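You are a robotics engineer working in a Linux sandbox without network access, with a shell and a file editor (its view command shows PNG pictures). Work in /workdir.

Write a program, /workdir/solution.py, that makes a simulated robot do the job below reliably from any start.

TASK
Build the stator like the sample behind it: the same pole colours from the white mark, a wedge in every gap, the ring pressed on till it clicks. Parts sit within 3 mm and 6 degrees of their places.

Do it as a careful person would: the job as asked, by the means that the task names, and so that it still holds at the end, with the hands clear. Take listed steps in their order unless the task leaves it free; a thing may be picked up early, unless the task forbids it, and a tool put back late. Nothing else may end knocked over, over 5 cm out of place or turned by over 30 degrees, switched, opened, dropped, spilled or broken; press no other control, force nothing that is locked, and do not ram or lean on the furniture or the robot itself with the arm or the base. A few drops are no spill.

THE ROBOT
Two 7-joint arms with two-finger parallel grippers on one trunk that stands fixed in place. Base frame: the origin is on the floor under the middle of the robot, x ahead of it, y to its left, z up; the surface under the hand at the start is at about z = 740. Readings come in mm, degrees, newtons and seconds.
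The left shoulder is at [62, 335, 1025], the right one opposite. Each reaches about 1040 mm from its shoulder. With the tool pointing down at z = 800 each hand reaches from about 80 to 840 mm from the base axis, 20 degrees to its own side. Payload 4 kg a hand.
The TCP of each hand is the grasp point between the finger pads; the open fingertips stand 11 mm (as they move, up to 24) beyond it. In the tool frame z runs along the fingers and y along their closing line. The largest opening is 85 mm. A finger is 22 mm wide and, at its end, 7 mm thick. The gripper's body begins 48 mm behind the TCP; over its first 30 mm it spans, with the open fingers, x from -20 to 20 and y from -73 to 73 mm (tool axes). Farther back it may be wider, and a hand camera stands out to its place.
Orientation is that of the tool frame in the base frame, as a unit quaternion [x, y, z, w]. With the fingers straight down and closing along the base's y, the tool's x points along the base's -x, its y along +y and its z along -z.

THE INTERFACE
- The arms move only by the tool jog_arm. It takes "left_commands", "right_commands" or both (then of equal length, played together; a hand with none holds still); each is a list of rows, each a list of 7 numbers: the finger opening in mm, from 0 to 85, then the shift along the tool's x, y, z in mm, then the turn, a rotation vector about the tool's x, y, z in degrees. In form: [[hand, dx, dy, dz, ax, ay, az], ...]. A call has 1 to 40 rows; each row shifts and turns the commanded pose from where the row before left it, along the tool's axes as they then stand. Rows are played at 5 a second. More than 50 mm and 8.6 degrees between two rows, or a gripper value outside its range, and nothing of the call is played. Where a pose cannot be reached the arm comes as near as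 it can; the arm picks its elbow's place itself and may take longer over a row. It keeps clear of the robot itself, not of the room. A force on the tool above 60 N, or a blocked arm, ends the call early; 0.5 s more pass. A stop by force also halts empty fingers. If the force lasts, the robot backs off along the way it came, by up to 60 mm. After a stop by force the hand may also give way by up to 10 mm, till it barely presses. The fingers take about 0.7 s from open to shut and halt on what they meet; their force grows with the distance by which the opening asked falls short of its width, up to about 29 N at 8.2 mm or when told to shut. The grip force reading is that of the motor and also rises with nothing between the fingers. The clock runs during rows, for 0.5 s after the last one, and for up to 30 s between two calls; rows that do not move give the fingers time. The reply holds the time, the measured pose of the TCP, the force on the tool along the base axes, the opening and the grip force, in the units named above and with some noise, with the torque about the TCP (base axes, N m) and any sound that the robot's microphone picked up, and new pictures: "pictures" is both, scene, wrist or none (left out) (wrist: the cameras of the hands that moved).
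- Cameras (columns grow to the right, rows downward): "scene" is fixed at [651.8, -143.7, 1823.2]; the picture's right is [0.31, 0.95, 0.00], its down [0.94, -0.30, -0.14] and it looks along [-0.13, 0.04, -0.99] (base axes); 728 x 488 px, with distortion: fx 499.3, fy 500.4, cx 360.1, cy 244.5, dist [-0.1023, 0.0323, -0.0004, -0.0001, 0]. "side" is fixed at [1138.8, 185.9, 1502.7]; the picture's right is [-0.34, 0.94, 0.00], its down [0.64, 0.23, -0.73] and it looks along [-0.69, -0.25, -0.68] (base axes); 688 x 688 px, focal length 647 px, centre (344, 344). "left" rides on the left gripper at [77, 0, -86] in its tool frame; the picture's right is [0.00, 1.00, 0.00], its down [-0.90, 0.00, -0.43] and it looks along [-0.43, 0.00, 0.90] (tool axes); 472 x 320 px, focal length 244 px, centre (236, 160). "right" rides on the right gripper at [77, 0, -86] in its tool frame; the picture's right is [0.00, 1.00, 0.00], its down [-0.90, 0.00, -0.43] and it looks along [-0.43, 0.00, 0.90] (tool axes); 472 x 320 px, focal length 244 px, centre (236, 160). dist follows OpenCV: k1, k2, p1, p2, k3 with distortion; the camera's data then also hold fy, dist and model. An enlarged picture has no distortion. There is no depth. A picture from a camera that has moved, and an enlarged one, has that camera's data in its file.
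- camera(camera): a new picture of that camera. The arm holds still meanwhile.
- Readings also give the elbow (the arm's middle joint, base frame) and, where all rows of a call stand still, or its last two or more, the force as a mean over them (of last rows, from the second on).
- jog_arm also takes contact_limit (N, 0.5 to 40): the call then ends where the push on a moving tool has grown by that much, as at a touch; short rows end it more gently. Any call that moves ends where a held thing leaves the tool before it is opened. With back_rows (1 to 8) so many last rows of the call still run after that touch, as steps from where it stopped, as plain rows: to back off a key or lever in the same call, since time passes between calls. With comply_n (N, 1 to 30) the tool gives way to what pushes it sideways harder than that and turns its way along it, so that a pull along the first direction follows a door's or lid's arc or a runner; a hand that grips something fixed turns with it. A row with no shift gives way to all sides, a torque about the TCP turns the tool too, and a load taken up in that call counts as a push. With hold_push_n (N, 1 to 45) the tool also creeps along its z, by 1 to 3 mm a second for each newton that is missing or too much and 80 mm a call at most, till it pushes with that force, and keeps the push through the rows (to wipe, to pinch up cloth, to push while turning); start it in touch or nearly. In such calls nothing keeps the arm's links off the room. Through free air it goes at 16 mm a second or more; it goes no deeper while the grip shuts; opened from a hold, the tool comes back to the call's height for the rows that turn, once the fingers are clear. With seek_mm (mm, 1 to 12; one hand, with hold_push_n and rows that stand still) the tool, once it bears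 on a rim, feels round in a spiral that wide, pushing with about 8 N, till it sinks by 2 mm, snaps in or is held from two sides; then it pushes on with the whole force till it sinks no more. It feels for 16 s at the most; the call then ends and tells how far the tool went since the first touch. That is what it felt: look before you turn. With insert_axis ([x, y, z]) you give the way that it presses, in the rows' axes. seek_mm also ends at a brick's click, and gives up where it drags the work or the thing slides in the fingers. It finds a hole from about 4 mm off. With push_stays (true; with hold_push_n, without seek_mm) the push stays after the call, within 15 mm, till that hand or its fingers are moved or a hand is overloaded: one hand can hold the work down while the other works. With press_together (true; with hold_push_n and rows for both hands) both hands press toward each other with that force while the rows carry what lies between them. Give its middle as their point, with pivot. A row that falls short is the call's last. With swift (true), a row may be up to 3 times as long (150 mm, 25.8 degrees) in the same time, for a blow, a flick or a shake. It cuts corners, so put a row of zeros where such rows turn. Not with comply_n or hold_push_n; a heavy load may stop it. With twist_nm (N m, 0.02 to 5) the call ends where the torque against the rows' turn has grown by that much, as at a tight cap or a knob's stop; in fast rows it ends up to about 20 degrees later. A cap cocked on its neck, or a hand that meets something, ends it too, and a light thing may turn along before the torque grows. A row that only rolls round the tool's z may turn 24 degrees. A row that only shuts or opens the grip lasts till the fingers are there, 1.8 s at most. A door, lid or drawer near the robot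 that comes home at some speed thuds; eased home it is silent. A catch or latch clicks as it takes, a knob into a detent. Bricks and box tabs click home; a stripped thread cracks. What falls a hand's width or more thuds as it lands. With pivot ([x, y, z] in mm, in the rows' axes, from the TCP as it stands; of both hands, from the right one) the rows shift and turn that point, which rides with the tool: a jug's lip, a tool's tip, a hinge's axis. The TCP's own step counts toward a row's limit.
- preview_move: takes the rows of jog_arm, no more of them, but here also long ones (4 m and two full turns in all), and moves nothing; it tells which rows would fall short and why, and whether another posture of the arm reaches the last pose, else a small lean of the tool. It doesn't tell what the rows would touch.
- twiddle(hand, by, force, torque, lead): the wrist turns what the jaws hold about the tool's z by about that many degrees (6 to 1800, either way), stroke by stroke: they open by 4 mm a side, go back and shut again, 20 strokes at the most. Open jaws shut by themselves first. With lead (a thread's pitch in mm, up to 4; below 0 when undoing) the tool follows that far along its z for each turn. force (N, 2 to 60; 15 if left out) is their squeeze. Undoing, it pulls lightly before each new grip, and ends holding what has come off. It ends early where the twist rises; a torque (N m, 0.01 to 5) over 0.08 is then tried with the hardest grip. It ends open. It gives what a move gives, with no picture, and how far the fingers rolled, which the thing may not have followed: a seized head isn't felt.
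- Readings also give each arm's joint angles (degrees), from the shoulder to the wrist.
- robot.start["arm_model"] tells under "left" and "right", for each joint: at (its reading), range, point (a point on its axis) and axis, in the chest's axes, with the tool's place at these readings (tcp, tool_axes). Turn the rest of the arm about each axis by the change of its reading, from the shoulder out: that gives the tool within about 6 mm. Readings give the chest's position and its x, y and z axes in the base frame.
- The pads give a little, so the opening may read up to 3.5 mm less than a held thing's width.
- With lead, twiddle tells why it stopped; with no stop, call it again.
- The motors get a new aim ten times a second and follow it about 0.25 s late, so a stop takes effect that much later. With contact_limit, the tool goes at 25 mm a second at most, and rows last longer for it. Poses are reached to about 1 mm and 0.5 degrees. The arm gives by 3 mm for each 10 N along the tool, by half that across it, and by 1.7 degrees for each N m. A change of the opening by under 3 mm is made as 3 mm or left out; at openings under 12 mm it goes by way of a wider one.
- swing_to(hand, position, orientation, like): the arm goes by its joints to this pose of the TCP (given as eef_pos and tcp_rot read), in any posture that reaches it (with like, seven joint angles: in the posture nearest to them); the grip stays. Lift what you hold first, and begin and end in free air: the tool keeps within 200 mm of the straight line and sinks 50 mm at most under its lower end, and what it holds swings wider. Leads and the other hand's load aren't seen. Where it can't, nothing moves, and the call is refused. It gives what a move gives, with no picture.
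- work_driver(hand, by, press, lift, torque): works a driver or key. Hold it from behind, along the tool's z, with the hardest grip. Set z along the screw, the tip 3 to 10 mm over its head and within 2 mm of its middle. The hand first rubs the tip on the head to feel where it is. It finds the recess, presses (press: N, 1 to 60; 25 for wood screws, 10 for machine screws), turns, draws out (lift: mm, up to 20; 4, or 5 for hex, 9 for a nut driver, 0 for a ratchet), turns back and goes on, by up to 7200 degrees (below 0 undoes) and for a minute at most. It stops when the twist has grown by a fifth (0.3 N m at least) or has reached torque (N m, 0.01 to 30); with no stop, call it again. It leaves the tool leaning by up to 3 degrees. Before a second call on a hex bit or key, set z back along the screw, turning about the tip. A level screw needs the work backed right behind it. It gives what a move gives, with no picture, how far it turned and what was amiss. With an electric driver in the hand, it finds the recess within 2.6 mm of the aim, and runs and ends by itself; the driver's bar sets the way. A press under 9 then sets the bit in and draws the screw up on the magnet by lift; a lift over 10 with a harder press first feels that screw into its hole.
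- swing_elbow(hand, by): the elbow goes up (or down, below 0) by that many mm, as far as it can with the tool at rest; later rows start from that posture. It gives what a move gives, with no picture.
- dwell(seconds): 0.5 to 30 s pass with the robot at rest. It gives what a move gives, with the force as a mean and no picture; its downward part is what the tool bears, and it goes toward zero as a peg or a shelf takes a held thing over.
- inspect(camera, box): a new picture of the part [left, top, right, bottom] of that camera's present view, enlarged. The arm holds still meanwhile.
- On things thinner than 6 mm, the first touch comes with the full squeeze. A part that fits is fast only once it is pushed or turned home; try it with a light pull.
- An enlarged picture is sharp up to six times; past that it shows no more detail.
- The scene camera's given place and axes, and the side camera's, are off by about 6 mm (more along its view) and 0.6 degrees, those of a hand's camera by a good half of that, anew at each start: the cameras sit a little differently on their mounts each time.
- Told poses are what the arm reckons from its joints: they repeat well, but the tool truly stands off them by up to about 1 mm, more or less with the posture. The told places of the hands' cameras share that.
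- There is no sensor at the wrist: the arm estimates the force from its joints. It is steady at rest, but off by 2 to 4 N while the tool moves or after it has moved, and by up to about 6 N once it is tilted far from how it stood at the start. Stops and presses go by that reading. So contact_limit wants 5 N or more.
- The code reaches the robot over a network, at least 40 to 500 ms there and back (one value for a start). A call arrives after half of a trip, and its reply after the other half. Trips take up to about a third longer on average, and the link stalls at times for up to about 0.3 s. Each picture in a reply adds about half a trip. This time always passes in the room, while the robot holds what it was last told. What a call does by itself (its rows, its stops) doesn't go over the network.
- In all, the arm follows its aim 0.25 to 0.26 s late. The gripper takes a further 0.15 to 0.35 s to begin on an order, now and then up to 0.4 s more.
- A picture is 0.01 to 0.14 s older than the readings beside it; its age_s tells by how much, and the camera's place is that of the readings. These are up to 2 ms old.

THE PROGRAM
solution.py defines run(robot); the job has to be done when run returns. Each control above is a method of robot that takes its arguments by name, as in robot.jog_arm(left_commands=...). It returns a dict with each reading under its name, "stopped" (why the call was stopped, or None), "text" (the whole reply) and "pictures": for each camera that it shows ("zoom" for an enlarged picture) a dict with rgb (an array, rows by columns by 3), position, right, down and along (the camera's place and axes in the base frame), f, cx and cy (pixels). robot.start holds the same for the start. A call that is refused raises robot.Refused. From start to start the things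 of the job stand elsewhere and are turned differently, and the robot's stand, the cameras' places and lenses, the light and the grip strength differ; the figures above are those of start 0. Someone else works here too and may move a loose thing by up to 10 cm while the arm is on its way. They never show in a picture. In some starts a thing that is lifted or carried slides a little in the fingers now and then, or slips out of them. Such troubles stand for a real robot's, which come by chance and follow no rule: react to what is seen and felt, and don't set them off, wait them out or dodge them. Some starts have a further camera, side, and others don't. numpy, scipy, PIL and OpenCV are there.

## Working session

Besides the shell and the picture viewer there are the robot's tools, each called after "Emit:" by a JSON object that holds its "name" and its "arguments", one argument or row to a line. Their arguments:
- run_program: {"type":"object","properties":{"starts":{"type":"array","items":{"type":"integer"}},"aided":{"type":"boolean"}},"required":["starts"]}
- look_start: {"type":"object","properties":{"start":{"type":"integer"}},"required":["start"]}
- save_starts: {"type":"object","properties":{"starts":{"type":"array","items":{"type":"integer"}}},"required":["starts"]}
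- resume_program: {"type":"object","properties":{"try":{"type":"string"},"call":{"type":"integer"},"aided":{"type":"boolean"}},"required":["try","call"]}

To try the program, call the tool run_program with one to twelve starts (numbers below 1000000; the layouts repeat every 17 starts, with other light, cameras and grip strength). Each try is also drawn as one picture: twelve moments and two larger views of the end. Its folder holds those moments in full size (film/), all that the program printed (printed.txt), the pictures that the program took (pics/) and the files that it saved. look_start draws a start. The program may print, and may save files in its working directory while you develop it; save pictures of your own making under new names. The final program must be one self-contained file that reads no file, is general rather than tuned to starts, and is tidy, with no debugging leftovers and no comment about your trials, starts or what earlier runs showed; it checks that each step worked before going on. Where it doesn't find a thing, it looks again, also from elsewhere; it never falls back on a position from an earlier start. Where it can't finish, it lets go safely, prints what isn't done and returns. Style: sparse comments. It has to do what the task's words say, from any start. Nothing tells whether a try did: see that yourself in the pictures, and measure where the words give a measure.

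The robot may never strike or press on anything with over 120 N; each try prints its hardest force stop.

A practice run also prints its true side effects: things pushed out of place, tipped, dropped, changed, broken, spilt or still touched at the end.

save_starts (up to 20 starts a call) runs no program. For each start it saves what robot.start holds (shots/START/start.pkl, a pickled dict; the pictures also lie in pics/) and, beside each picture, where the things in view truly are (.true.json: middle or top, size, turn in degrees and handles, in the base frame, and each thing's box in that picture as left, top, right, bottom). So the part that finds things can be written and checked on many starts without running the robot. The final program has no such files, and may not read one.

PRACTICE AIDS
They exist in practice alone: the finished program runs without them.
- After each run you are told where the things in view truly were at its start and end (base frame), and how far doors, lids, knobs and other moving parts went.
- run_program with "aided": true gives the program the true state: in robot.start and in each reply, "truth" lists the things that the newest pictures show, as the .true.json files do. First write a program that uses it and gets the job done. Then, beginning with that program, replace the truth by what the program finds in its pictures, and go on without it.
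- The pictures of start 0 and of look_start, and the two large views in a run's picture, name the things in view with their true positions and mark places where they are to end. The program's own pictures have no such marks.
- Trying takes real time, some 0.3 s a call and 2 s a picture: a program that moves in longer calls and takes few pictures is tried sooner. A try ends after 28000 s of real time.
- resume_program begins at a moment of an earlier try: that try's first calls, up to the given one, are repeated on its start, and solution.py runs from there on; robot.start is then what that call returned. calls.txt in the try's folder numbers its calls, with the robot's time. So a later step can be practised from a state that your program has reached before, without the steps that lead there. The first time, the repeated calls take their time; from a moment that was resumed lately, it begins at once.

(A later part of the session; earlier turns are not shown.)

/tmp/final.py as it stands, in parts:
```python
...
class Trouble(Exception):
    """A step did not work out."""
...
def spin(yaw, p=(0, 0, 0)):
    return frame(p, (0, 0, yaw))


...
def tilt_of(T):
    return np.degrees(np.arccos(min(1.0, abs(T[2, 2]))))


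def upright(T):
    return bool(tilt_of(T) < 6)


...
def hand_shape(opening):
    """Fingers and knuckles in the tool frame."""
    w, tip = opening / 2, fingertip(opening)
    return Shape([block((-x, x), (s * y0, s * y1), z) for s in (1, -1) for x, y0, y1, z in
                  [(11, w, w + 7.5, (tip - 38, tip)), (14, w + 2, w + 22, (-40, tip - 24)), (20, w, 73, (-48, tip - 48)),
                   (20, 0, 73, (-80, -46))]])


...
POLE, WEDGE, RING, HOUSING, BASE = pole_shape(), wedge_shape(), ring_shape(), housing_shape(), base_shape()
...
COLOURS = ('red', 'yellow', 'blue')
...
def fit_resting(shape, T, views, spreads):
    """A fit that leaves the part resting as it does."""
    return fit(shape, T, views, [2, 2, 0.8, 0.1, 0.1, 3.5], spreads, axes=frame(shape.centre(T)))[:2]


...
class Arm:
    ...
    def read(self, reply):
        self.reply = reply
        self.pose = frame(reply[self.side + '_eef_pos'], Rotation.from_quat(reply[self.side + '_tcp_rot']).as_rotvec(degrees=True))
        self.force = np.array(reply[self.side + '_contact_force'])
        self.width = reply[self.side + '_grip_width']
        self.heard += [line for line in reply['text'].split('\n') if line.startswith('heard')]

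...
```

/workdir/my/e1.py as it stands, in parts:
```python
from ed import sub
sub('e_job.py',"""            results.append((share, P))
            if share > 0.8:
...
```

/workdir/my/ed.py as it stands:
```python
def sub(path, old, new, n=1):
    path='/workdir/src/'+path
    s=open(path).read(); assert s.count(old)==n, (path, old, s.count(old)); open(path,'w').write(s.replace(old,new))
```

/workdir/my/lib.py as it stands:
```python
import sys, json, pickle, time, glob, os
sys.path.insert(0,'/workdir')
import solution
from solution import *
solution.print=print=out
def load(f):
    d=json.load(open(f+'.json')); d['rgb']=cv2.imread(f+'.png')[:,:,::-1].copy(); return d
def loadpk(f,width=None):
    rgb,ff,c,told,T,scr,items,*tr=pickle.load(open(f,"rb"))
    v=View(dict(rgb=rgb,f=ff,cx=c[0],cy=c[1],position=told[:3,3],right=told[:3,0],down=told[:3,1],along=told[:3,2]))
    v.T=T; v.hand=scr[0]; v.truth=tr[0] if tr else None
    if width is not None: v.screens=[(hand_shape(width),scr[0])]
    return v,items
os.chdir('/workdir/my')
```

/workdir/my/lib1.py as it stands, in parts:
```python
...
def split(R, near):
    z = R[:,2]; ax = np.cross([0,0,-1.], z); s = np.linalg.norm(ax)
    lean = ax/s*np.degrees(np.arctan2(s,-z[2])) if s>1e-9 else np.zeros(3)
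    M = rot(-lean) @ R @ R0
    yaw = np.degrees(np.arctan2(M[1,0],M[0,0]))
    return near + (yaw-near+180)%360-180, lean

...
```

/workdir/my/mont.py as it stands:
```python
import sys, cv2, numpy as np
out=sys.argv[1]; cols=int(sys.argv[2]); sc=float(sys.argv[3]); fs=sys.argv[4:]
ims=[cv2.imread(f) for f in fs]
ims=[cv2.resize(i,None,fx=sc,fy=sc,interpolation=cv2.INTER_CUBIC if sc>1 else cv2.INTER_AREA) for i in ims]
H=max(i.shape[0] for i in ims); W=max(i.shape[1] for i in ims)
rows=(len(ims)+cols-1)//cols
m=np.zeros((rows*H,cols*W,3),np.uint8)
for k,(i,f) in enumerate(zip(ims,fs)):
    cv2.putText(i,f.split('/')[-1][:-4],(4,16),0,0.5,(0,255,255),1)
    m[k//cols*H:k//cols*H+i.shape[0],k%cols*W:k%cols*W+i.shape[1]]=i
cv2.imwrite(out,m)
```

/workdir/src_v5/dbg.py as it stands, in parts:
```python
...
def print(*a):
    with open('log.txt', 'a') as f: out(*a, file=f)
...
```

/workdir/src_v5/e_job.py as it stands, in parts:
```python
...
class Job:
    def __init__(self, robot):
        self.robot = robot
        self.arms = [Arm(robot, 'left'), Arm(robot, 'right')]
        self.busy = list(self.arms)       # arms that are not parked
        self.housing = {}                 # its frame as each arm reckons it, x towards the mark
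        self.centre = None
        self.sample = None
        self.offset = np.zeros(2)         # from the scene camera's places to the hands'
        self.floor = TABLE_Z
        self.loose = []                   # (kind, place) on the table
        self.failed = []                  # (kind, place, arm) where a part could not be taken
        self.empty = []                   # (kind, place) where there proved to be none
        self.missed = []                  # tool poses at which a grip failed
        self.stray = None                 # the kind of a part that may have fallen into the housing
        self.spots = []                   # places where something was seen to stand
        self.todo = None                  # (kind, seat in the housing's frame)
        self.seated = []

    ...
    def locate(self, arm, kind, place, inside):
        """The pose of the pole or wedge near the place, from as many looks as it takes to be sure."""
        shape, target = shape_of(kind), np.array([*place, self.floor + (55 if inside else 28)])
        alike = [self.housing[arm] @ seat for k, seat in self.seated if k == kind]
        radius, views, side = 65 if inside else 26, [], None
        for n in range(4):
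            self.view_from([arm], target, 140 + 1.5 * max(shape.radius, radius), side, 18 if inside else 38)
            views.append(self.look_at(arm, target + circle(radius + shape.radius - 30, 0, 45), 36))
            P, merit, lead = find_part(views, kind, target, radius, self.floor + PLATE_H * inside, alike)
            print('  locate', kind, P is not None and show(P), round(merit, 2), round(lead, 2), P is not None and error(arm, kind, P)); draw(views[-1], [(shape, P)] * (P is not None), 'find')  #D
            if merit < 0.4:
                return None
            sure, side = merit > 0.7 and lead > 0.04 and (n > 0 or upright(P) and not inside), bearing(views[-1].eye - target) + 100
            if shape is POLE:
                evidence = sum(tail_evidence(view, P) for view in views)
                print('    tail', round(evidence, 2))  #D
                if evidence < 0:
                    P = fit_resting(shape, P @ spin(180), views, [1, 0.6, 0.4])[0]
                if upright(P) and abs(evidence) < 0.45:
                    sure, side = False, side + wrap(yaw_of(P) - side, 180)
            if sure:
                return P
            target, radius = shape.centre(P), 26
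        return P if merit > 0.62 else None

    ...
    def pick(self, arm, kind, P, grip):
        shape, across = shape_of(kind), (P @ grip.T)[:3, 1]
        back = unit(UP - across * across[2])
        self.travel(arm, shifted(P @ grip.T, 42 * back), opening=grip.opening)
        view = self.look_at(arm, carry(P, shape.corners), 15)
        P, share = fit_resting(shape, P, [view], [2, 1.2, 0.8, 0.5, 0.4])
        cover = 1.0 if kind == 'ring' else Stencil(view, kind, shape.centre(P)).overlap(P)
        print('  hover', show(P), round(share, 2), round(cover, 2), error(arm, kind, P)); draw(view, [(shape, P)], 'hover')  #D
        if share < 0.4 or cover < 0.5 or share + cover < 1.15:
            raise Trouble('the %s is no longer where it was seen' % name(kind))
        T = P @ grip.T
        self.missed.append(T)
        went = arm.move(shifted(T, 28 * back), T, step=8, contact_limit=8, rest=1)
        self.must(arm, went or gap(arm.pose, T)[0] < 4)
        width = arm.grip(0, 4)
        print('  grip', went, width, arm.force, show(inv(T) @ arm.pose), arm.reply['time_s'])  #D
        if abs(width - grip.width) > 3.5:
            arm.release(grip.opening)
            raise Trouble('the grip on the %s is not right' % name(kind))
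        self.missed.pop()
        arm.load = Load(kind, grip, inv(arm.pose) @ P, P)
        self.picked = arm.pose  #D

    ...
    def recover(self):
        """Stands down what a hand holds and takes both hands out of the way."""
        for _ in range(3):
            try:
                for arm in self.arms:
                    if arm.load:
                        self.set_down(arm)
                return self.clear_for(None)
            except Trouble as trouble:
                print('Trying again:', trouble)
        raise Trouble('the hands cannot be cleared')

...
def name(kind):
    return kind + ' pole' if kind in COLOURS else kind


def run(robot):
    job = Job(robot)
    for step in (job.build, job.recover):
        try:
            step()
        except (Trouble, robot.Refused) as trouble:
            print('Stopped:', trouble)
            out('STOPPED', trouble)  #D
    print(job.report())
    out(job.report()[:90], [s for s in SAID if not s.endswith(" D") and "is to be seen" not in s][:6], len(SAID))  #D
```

View /workdir/runs/029_start1000/film.png

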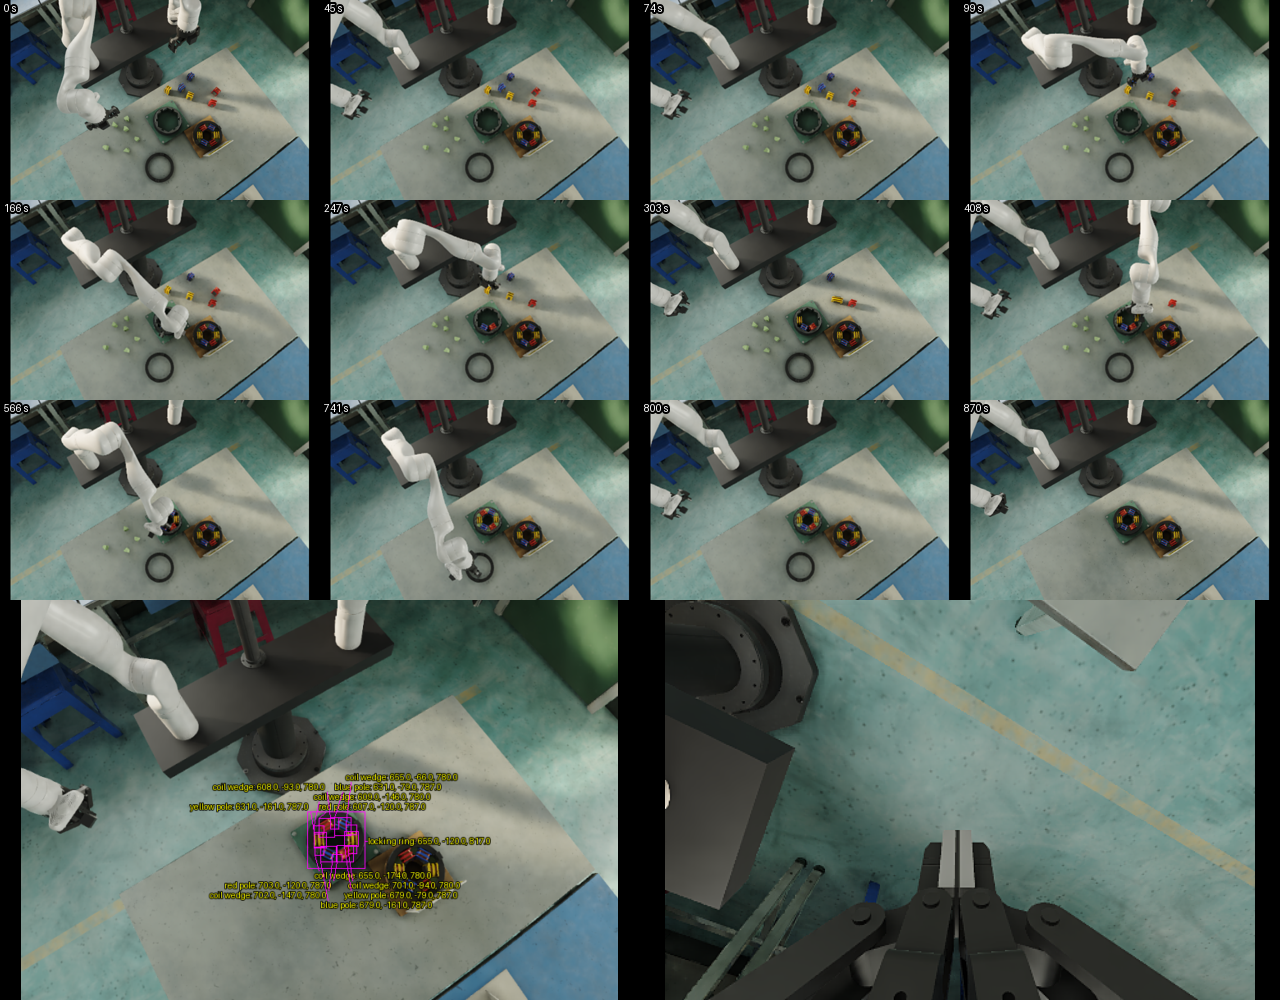

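```bash
cd /workdir/runs; grep -n -B62 -A50 'does not go in \[' 029_start1004/log.txt | cut -c1-200
```

```text
78-    tail 1.0
79-  plan right 0.0 w 24.8 tilt 0 0 twist 40 60 goal [ 702. -170.  753.] 0
80-  hover [516.2, -12.93, 739.56, 0.0, -0.0, -0.11] 0.94 0.93 
81-      -> 18 hover
82-  grip True 25.2 [-0.8  0.   1.3] [-0.17, -0.1, -0.13, 0.16, -0.16, -0.27] 251.4
83-  predicted  255.0
84-    held [(0.88, 0.9, 0.8)]
85-  measure [-0.28, 0.22, 0.81, -0.55, 0.12, -0.5] 0.88 H [-0.07, -0.06, 0.17, -0.0, -0.01, -0.05] 0.87 25.2 [-0.1 -0.9 -2.8] 
86-      -> 19 held
87-  entry [0.56, 0.18, 71.31, -0.21, 0.39, 0.21]
88-  down True 2 [0.77, 1.56, 1.51, 0.29, -0.09, 0.04] [-0.9 -1.2 -0.9] 25.2
89-  seated [0.09, 0.21, 0.82, -0.31, 0.29, -0.17] 0.92 1  []
90-      -> 20 seated
91-yellow to 60 by right from [719. -53.] t 265.6
92-    found [(0.79, 0), (0.78, 0), (0.61, 90), (0.59, 0), (0.55, 90), (0.56, 90), (0.53, 0)]
93-  locate yellow [714.23, -47.85, 738.91, -0.0, -0.0, -139.5] 0.79 0.18 
94-      -> 21 find
95-    tail 0.55
96-  plan right 2.2 w 24.8 tilt 16 16 twist -100 -78 goal [ 631. -210.  753.] 0
97-  hover [714.17, -48.6, 738.95, -0.0, -0.0, -138.81] 0.73 0.87 
98-      -> 22 hover
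99-  grip True 25.2 [ 0.  -0.3  3. ] [-0.14, -0.01, 0.25, -0.27, 0.14, 0.19] 288.9
100-  predicted  292.2
101-    held [(0.74, 0.4, 0.3), (0.78, 2.8, 1.1), (0.6, 16.8, 18.2), (0.76, 2.9, 2.3), (0.79, 1.3, 1.0), (0.77, 2.8, 1.1), (0.78, 2.8, 1.1), (0.53, 17.9, 19.0), (0.79, 1.7, 1.1)]
102-  measure [0.01, 0.77, 1.47, -0.27, -0.1, -1.03] 0.79 H [-0.22, 0.15, 0.15, -0.01, -0.0, -0.03] 0.89 25.2 [ 0.1 -0.9 -4.5] 
103-      -> 23 held
104-  entry [-0.31, -0.27, 71.23, -0.03, -0.07, 0.02]
105-  down False 2.1 [0.22, 0.27, 40.85, 0.14, -0.25, -0.12] [-0.7 -1.6 -2.2] 25.2
106-  down False 2.1 [0.01, 0.03, 40.85, 0.14, -0.25, -0.12] [-0.9 -1.8 -3.3] 25.2
107-  down False 2.1 [-0.16, -0.07, 40.85, 0.14, -0.25, -0.12] [-0.9 -2.2 -1.9] 25.2
108-  predicted  308.0
109-    held [(0.83, 0.6, 0.3)]
110-  measure [0.05, -0.34, 0.52, -0.27, -0.19, -0.05] 0.83 H [-0.38, 0.04, 0.21, -0.01, 0.0, -0.01] 0.89 25.2 [-0.4  0.  -3.1] 
111-      -> 24 held
112-  entry [0.38, -0.94, 71.38, -0.42, 0.19, -0.09]
113-  down False 2.7 [0.61, 0.92, 41.47, 0.29, -0.19, -0.29] [-0.1 -0.4 -3. ] 25.2
114-  down False 2.7 [0.47, 0.63, 41.35, 0.13, -0.48, -0.22] [ 0.5 -0.1 -1.7] 25.2
115-  down False 2.7 [0.23, 1.03, 41.37, 0.29, -0.25, 0.17] [ 1.5 -0.7 -2.5] 25.2
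116-  predicted  321.9
117-    held [(0.83, 0.4, 0.3)]
118-  measure [-0.03, -0.17, 0.31, -0.31, 0.02, -0.05] 0.83 H [-0.08, -0.12, 0.11, -0.01, -0.0, -0.04] 0.9 25.2 [ 0.6 -1.5 -3.9] 
119-      -> 25 held
120-  entry [0.7, -0.76, 71.33, -0.4, 0.25, 0.22]
121-  down False 3.0 [-0.37, 0.02, 41.7, 0.13, 0.12, -0.28] [-0.5 -2.1 -1.7] 25.2
122-  down False 3.0 [-0.35, -0.2, 41.7, 0.13, 0.12, -0.28] [-0.5 -1.2 -1.3] 25.2
123-  down False 3.0 [-0.33, 0.16, 41.7, 0.13, 0.12, -0.28] [-0.5 -1.2 -2. ] 25.2
124-  predicted  335.5
125-    held [(0.86, 0.4, 0.3)]
126-  measure [-0.18, -0.18, 0.34, -0.23, 0.13, -0.08] 0.86 H [-0.29, 0.04, 0.21, -0.01, -0.0, -0.01] 0.9 25.2 [ 1.1 -2.  -3.6] 
127-      -> 26 held
128-  entry [0.38, -0.12, 71.45, -0.07, 0.06, 0.07]
129-  down False 3.4 [-0.39, -0.22, 42.34, -0.14, 0.3, -0.01] [-0.9  1.1 -1.5] 25.2
130-  down False 3.4 [-0.23, -0.08, 42.35, -0.06, 0.08, -0.07] [-0.7  1.  -2.5] 25.2
131-  down False 3.4 [-0.23, -0.46, 42.33, -0.22, 0.16, -0.03] [-0.9  1.7 -2.4] 25.2
132-  predicted  349.1
133-    held [(0.81, 0.1, 0.3)]
134-  measure [0.03, -0.08, 0.11, -0.31, 0.05, -0.04] 0.81 H [-0.23, 0.11, 0.1, -0.01, 0.0, -0.06] 0.9 25.2 [ 0.  -0.4 -3.1] 
135-      -> 27 held
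136-  entry [1.32, -0.49, 71.11, -0.04, -0.27, 0.13]
137-  down False 3.6 [0.25, 0.34, 42.33, 0.12, -0.35, 0.09] [-0.4 -0.6 -2.8] 25.2
138-  down False 3.6 [0.57, 0.23, 42.45, 0.22, -0.3, -0.02] [ 0.2 -0.1 -3.7] 25.2
139-  down False 3.6 [0.0, 0.52, 42.44, 0.19, -0.19, -0.0] [-1.2 -1.4 -2. ] 25.2
140:TROUBLE the yellow pole does not go in [(50.4, []), (25.2, [])]
141-Trying again: the yellow pole does not go in
142-    held [(0.79, 0.7, 0.6), (0.78, 3.9, 3.6), (0.78, 3.8, 3.6), (0.83, 5.9, 1.3), (0.82, 6.0, 4.1), (0.84, 5.4, 2.1), (0.83, 5.9, 2.0), (0.67, 18.9, 19.3), (0.84, 5.0, 2.2)]
143-  in hand [1.02, -3.63, -3.33, -2.16, -0.28, -0.04] 0.84 25.2 
144-      -> 28 inhand
145-  set down [0.41, -0.7, -0.08, -0.26, 0.1, -0.2] [ 0.4 -1.9 -2.4] 0.84
146-survey [  4. -18.] [ 922. -149.] [('y', 722, -56), ('y', 776, -13), ('b', 489, 200), ('w', 582, -310), ('w', 639, -298), ('w', 494, -330), ('w', 502, -428), ('w', 589, -393), ('w', 606, -503), ('w
147-yellow to -120 by right from [ 655. -170.] t 379.1
148-  seated [-0.07, -0.03, -0.04, 0.08, -0.18, 0.07] 0.47 12  []
149-      -> 29 seated
150-  seated [-0.02, -0.09, -0.22, 0.02, 0.06, -0.04] 0.48 12  []
151-      -> 30 seated
152-  locate yellow False 0.0 0.0 False
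153-      -> 31 find
154-TROUBLE no yellow pole is to be seen at 654, -169 [(50.4, []), (85.3, [])]
155-Trying again: no yellow pole is to be seen at 654, -169
156-survey [  4. -18.] [ 922. -149.] [('y', 722, -58), ('y', 776, -10), ('b', 489, 200), ('w', 579, -310), ('w', 502, -428), ('w', 639, -298), ('w', 496, -328), ('w', 589, -393), ('w', 606, -503), ('w
157-yellow to -120 by right from [776. -10.] t 399.7
158-    found [(0.85, 0), (0.71, 90), (0.76, 0), (0.67, 0), (0.54, 90), (0.55, 90), (0.6, 90)]
159-  locate yellow [781.02, -7.77, 739.09, -0.0, -0.0, -96.02] 0.85 0.14 
160-      -> 32 find
161-    tail 0.0
162-    found [(0.83, 1), (0.64, 5), (0.71, 2), (0.59, 85), (0.5, 9), (0.74, 4), (0.55, 64)]
163-  locate yellow [781.24, -7.87, 738.6, 0.0, -0.0, -96.0] 0.83 0.23 
164-      -> 33 find
165-    tail 0.91
166-  no plan right 20 0 0
167-  plan right 3.0 w 24.8 tilt 24 24 twist -60 -97 goal [ 631. -210.  753.] 0
168-  hover [780.93, -8.16, 738.64, 0.0, -0.01, -95.35] 0.93 0.92 
169-      -> 34 hover
170-  grip True 25.2 [-1.1 -1.3 -1. ] [0.0, 0.4, -1.86, -0.42, -0.05, -0.4] 442.1
171-  predicted  445.8
172-    held [(0.78, 0.6, 0.7), (0.86, 2.6, 1.9)]
173-  measure [1.1, -2.23, -0.78, -1.9, -0.06, -0.11] 0.86 H [-0.18, -0.19, -0.03, -0.01, 0.0, -0.03] 0.86 25.2 [ 0.3 -1.  -2.9] 
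174-      -> 35 held
175-  entry [0.78, -1.25, 73.91, -0.09, -0.34, -0.12]
176-  down False 2 [-0.27, -0.45, 35.44, 0.1, -0.12, -0.33] [ 0.  -1.4 -1.4] 25.2
177-  down True 2 [0.5, -0.18, 1.35, 0.16, -0.0, 0.3] [ 1.  -1.  -1.8] 25.2
178-  seated [0.07, 0.06, 0.84, -0.07, 0.07, -0.09] 0.96 1  []
179-      -> 36 seated
180-yellow to -120 by left from [722. -58.] t 230.6
181-    found [(0.85, 0), (0.66, 90), (0.65, 0), (0.83, 0), (0.54, 90), (0.59, 0), (0.63, 90)]
182-  locate yellow [715.23, -50.69, 739.03, -0.0, 0.01, 41.9] 0.85 0.19 
183-      -> 37 find
184-    tail -0.17
185-    found [(0.86, 0), (0.65, 23), (0.66, 20), (0.53, 77), (0.51, 5), (0.75, 11), (0.62, 62)]
186-  locate yellow [715.42, -50.61, 738.9, -0.0, 0.0, 42.99] 0.86 0.21 
187-      -> 38 find
188-    tail 0.67
189-  plan left 1.8 w 24.8 tilt 16 16 twist -6 24 goal [ 678. -130.  753.] 0
190-  hover [715.49, -50.89, 738.98, -0.0, -0.0, 42.43] 0.98 0.9 
```

```bash
cd /workdir/runs; grep -n -B6 -A30 'TROUBLE no ring' 029_start1008/log.txt | cut -c1-300
```

```text
244-  seated [0.06, -0.03, -0.08, 0.09, 0.14, 0.14] 0.97 1  []
245-      -> 58 seated
246-ring to 90 by right from [ 732. -296.] t 610.3
247-    rings [(0.5, 16), (0.44, 16), (0.44, 19), (0.42, 11), (0.5, 20), (0.34, 32), (0.46, 25), (0.4, 13), (0.39, 41), (0.47, 18), (0.38, 22), (0.44, 15), (0.47, 18), (0.55, 20), (0.45, 19), (0.33, 0)]
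248-  locate ring [754.12, -321.67, 768.37, -21.85, -3.53, 106.97] 0.45 
249-      -> 59 ring
250:TROUBLE no ring is to be seen at 732, -296 [(34.6, []), (85.1, [])]
251-Trying again: no ring is to be seen at 732, -296
252-   unwound [-100.6, 34.8, -77.1, 101.3, 35.6, 73.4, 44.6] [-50.8, 14.3, 1.1, 102.7, -0.4, 63.0, 82.0]
253-survey [-8. -6.] [846.  41.] [('r', 764, -351)]
254-ring to 90 by right from [ 764. -351.] t 630.6
255-    rings [(0.95, 0), (0.86, 2), (0.83, 2), (0.73, 4), (0.67, 15), (0.74, 3), (0.51, 17), (0.75, 4), (0.5, 17), (0.56, 16), (0.65, 12), (0.58, 15), (0.52, 17), (0.55, 15), (0.95, 0), (0.93, 0)]
256-  locate ring [762.81, -348.44, 740.26, -0.01, 0.03, 130.68] 0.93 
257-      -> 60 ring
258-  plan right 0.0 w 22.0 tilt 0 0 twist -68 61 goal [ 605. -120.  800.] 0
259-  hover [762.67, -349.09, 740.32, -0.01, 0.03, 130.41] 0.89 1.0 
260-      -> 61 hover
261-  grip True 22.0 [ 0.5 -0.6  0.9] [0.28, 0.23, 1.68, -0.24, -0.03, 0.21] 653.7
262-  predicted  660.0
263-    held [(0.92, 0.4, 0.8)]
264-  measure [0.34, 0.08, -0.24, -0.17, 0.63, -0.4] 0.92 H [0.2, -0.09, -0.08, -0.0, -0.0, -0.01] 0.9 22.0 [ 2.2 -0.1  0.3] 
265-      -> 62 held
266-  entry [0.01, 0.08, 22.41, -0.01, -0.15, -0.07]
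267-  down True 2 [0.61, 0.55, 2.52, -0.01, 0.01, -0.07] [ 0.2 -1.3  1. ] 22.0
268-  seated [0.04, 0.4, 1.85, -0.11, -0.04, 0.34] 0.94 1  []
269-      -> 63 seated
270-  press right 12 -105
271-  press left 12 115
272-  touch left [606.1 -43.8 859.6] [-0.9  0.   1.4]
273-  touch right [ 605.2 -197.2  859.4] [1.  0.1 0.8]
274-  push 22 left [606.5 -44.8 857.4] [-7.5  7.3 20.7] ['heard: snap']
275-  push 22 right [ 605.3 -196.1  857.1] [-5.3 -6.7 21.1] ['heard: snap']
276-Done: poles and wedges are seated and the ring has clicked.
```

```bash
cd /workdir/my; python mont.py m1.jpg 2 0.7 ../runs/029_start1004/d021_find.jpg ../runs/029_start1004/d022_hover.jpg ../runs/029_start1004/d023_held.jpg ../runs/029_start1004/d037_find.jpg; cat ../runs/02[2-9]*/log.txt | grep '    tail' | awk '{v=$2<0?-$2:$2; printf "%.1f\n", v}' | sort -n | uniq -c | tr '\n' ';'
```

```text
      1 -0.0;    184 0.0;      4 0.1;      4 0.2;     12 0.3;     10 0.4;     12 0.5;     26 0.6;     27 0.7;     54 0.8;     76 0.9;    314 1.0;      5 1.1;      3 1.2;      7 1.3;      8 1.4;      2 1.6;      3 1.7;      3 1.8;     12 1.9;     19 2.0;
```

View /workdir/my/m1.jpg

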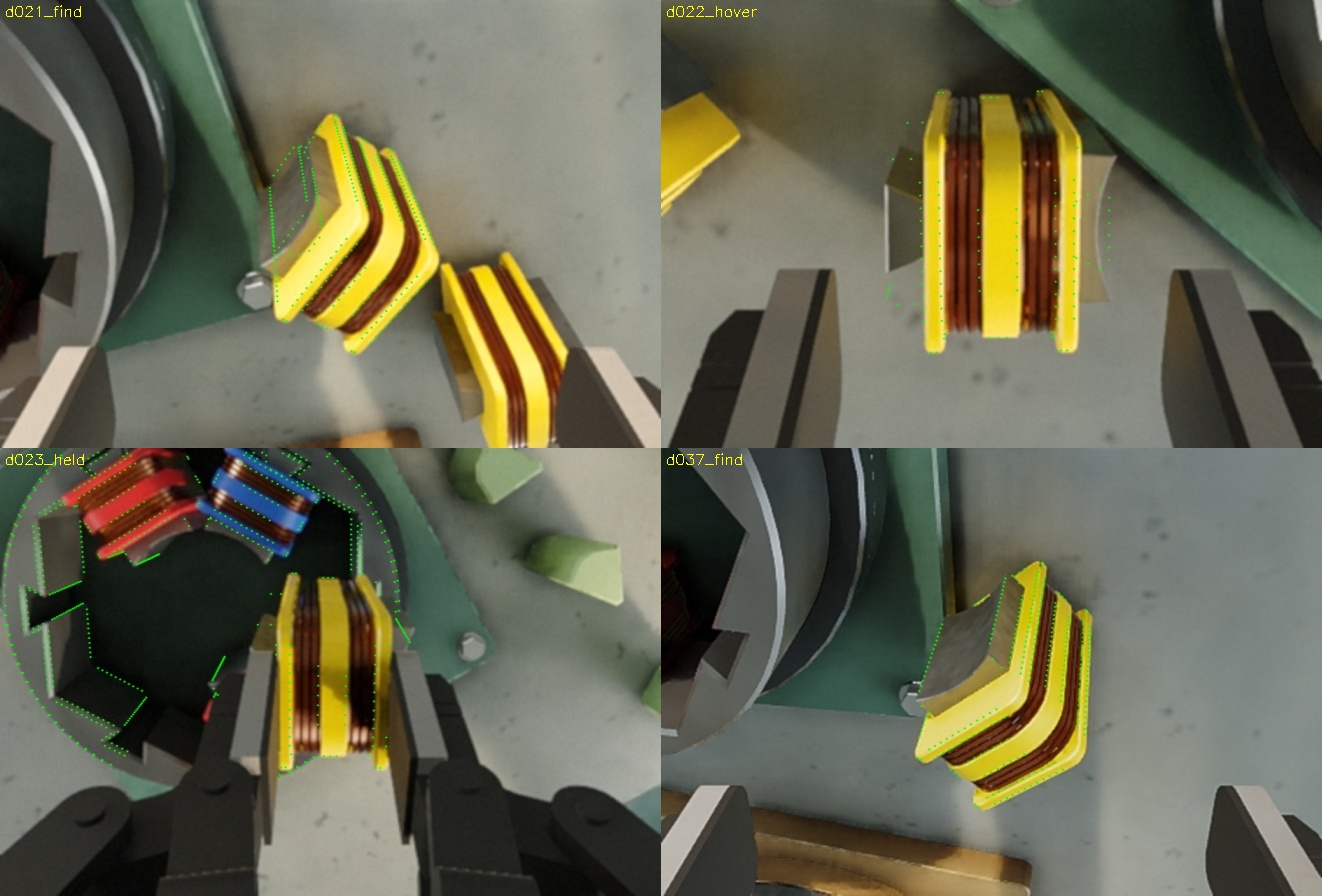

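```bash
cd /workdir/my; cat > t28.py <<'EOF'
from lib import *
import re
solution.print=lambda *a:None
rows=[]
for run in sorted(glob.glob('../runs/02[2-9]_*')):
    if not os.path.exists(run+'/log.txt'): continue
    kind=None
    L=open(run+'/log.txt').read().split('\n')
    for i,l in enumerate(L):
        m=re.match(r'(\w+) to -?\d+ by',l)
        if m: kind=m[1]
        m=re.match(r'\s+-> (\d+) hover',l)
        if m and kind in COLOURS:
            f=f'{run}/d{int(m[1]):03d}_hover.pkl'
            v,items=loadpk(f)
            if not isinstance(v.truth,dict): continue
            v.screens=[(hand_shape(v.truth['width']),v.hand)]
            P=items[0]
            a=fit_resting(POLE,P,[v],[1,0.6,0.4])[1]; b=fit_resting(POLE,P@spin(180),[v],[1,0.6,0.4])[1]
            rows.append((round(b-a,2),round(a,2),round(tilt_of(P)),f[8:],L[i-1][-40:]))
rows.sort(reverse=True)
print(len(rows))
for r in rows[:25]: print(r)
print(np.percentile([r[0] for r in rows if r[2]<6],[1,10,50,90,95,99]))
EOF
export OMP_NUM_THREADS=1; time python t28.py
```

```text
509
(0.18, 0.72, 0, '029_start1004/d022_hover.pkl', ' 738.95, -0.0, -0.0, -138.81] 0.73 0.87 ')
(0.04, 0.57, 0, '022_start16/d035_hover.pkl', '] 0.59 0.72 ERR [0.7, 2.1, 0.2] 5 tilt 0')
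(0.03, 0.46, 0, '029_start1003/d014_hover.pkl', '740.04, -0.01, -0.0, -170.52] 0.48 0.71 ')
(0.01, 0.19, 0, '029_start1006/d007_hover.pkl', ', 738.84, -0.03, -0.0, 156.01] 0.18 0.0 ')
(-0.0, 0.65, 0, '024_start39/d023_hover.pkl', '0.65 0.75 ERR [2.4, 2.0, -0.0] -0 tilt 0')
(0.0, 0.57, 19, '027_start81/d065_hover.pkl', '57 0.62 ERR [-5.4, -6.8, 0.1] -2 tilt 46')
(-0.0, 0.26, 90, '025_start59/d043_hover.pkl', '6 0.07 ERR [-38.6, -32.7, 1.6] 3 tilt 90')
(0.0, 0.12, 90, '025_start67/d016_hover.pkl', ' 0.0 ERR [-17.2, -58.4, -0.7] -2 tilt 90')
(-0.01, 0.68, 88, '029_start1007/d051_hover.pkl', '58.79, -17.01, -87.05, -17.12] 0.6 0.81 ')
(-0.02, 0.6, 0, '022_start17/d014_hover.pkl', '] 0.6 0.71 ERR [2.6, 0.8, -0.6] 0 tilt 0')
(-0.02, 0.58, 0, '027_start78/d006_hover.pkl', '.58 0.77 ERR [-1.7, 0.8, 0.0] -10 tilt 0')
(-0.03, 0.89, 76, '025_start64/d044_hover.pkl', '.9 0.86 ERR [-0.9, -0.1, 0.2] -0 tilt 76')
(-0.03, 0.89, 0, '022_start4/d028_hover.pkl', ' 0.9 0.92 ERR [-0.0, 1.0, 0.2] -0 tilt 0')
(-0.03, 0.82, 90, '025_start63/d017_hover.pkl', '81 0.67 ERR [0.7, 0.3, -0.4] 125 tilt 90')
(-0.03, 0.69, 0, '022_start2/d011_hover.pkl', '] 0.68 0.77 ERR [2.7, 2.3, 0.4] 0 tilt 0')
(-0.04, 0.9, 0, '025_start55/d044_hover.pkl', '0.91 0.89 ERR [-0.6, 1.1, -0.6] 0 tilt 0')
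(-0.04, 0.74, 53, '027_start83/d071_hover.pkl', '0.91 0.83 ERR [0.0, -1.0, 1.2] 2 tilt 55')
(-0.05, 0.9, 0, '028_start89/d020_hover.pkl', '1] 0.9 0.89 ERR [0.4, 0.7, 0.0] 0 tilt 0')
(-0.05, 0.9, 0, '027_start70/d034_hover.pkl', '18] 0.9 0.9 ERR [1.2, 0.7, 0.5] 1 tilt 0')
(-0.06, 0.97, 90, '025_start51/d039_hover.pkl', '97 0.86 ERR [-1.1, -0.4, -0.5] 1 tilt 90')
(-0.06, 0.97, 0, '025_start55/d023_hover.pkl', '0.97 0.95 ERR [-0.5, 0.0, -0.1] 1 tilt 0')
(-0.06, 0.95, 90, '025_start61/d068_hover.pkl', '0.97 0.94 ERR [0.2, 1.2, 0.9] -0 tilt 90')
(-0.06, 0.94, 0, '022_start4/d010_hover.pkl', '0.93 0.93 ERR [-1.4, 0.0, 0.1] -1 tilt 0')
(-0.06, 0.93, 90, '025_start63/d013_hover.pkl', '94 0.9 ERR [0.9, 0.2, -0.5] -143 tilt 90')
(-0.07, 0.99, 0, '025_start55/d028_hover.pkl', '.99 0.93 ERR [-1.1, -0.2, -0.1] 1 tilt 0')
[-0.26  -0.2   -0.14  -0.1   -0.08  -0.007]
real	0m47.734s
user	0m43.711s
sys	0m0.619s
```

```bash
cd /workdir/my; cat > e5.py <<'EOF'
from ed import sub
sub('e_job.py', '''            raise Trouble('the %s is no longer where it was seen' % name(kind))
''', '''            raise Trouble('the %s is no longer where it was seen' % name(kind))
        if shape is POLE and upright(P) and fit_resting(shape, P @ spin(180), [view], [1, 0.6, 0.4])[1] > share + 0.06:
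            raise Trouble('the %s stands the other way round' % name(kind))
''')
sub('e_job.py', "abs(evidence) < 0.45", "abs(evidence) < 0.65")
sub('e_job.py', '''        self.robot = robot
        self.arms = [Arm(robot, 'left'), Arm(robot, 'right')]
''', '''        self.robot = robot
        self.mishaps = Trouble, robot.Refused, ValueError, cv2.error      # the last two: a picture that cannot be worked out
        self.arms = [Arm(robot, 'left'), Arm(robot, 'right')]
''')
sub('e_job.py', "except Trouble as trouble:", "except self.mishaps as trouble:", 3)
sub('e_job.py', "except (Trouble, robot.Refused) as trouble:", "except job.mishaps as trouble:")
EOF
python e5.py; cd ..; ./build.sh; grep -n -A22 'd014\|-> 13 find' runs/029_start1003/log.txt | cut -c1-220 | head -40; cd my;  python mont.py m1.jpg 2 0.6 ../runs/029_start1003/d01[34]_*.jpg ../runs/022_start16/d03[45]_*.jpg
```

```text
57:      -> 13 find
58-    tail 0.92
59-  plan right 0.1 w 24.8 tilt 0 0 twist 50 120 goal [ 532. -210.  754.] 0
60-  hover [418.39, -95.71, 740.04, -0.01, -0.0, -170.52] 0.48 0.71 
61-      -> 14 hover
62-  grip True 25.3 [ 0.6 -1.1  1.6] [-0.8, -0.03, -0.25, 0.15, 0.01, -0.17] 200.3
63-  predicted  203.9
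64-    held [(0.82, 1.2, 0.3)]
65-  measure [0.21, -0.97, -0.65, 0.06, -0.23, -0.18] 0.82 H [-0.25, 0.15, 0.16, -0.01, 0.01, 0.06] 0.83 25.3 [ 1.9 -2.  -3. ] 
66-      -> 15 held
67-  entry [-0.13, 0.85, 70.56, 0.31, -0.09, 0.21]
68-  down False 2 [-0.25, 0.63, 42.28, -0.27, -0.13, 0.21] [ 0.3  0.1 -1.4] 25.3
69-  down False 2 [-0.97, 0.67, 41.87, -0.27, -0.13, 0.1] [ 2.6  0.  -2. ] 25.3
70-  down False 2 [-1.24, 0.81, 41.67, -0.16, -0.1, -0.15] [ 3.3  1.2 -1.5] 25.3
71-  predicted  216.7
72-    held [(0.84, 1.4, 1.3)]
73-  measure [1.38, 0.13, -0.03, 0.3, -1.22, 0.37] 0.84 H [0.0, 0.1, 0.06, -0.01, 0.01, 0.04] 0.83 25.3 [ 1.1  0.1 -2.2] 
74-      -> 16 held
75-  entry [1.3, -0.48, 69.94, -0.08, -0.07, 0.36]
76-  down True 2 [0.57, -1.56, 2.54, -0.14, -0.32, -0.11] [-4.8  1.5 -1.9] 25.3
77-  seated [0.01, -0.15, 0.86, 0.32, 0.32, -0.46] 0.98 1  []
78-      -> 17 seated
79-yellow to -120 by right from [511. -15.] t 227.4
```

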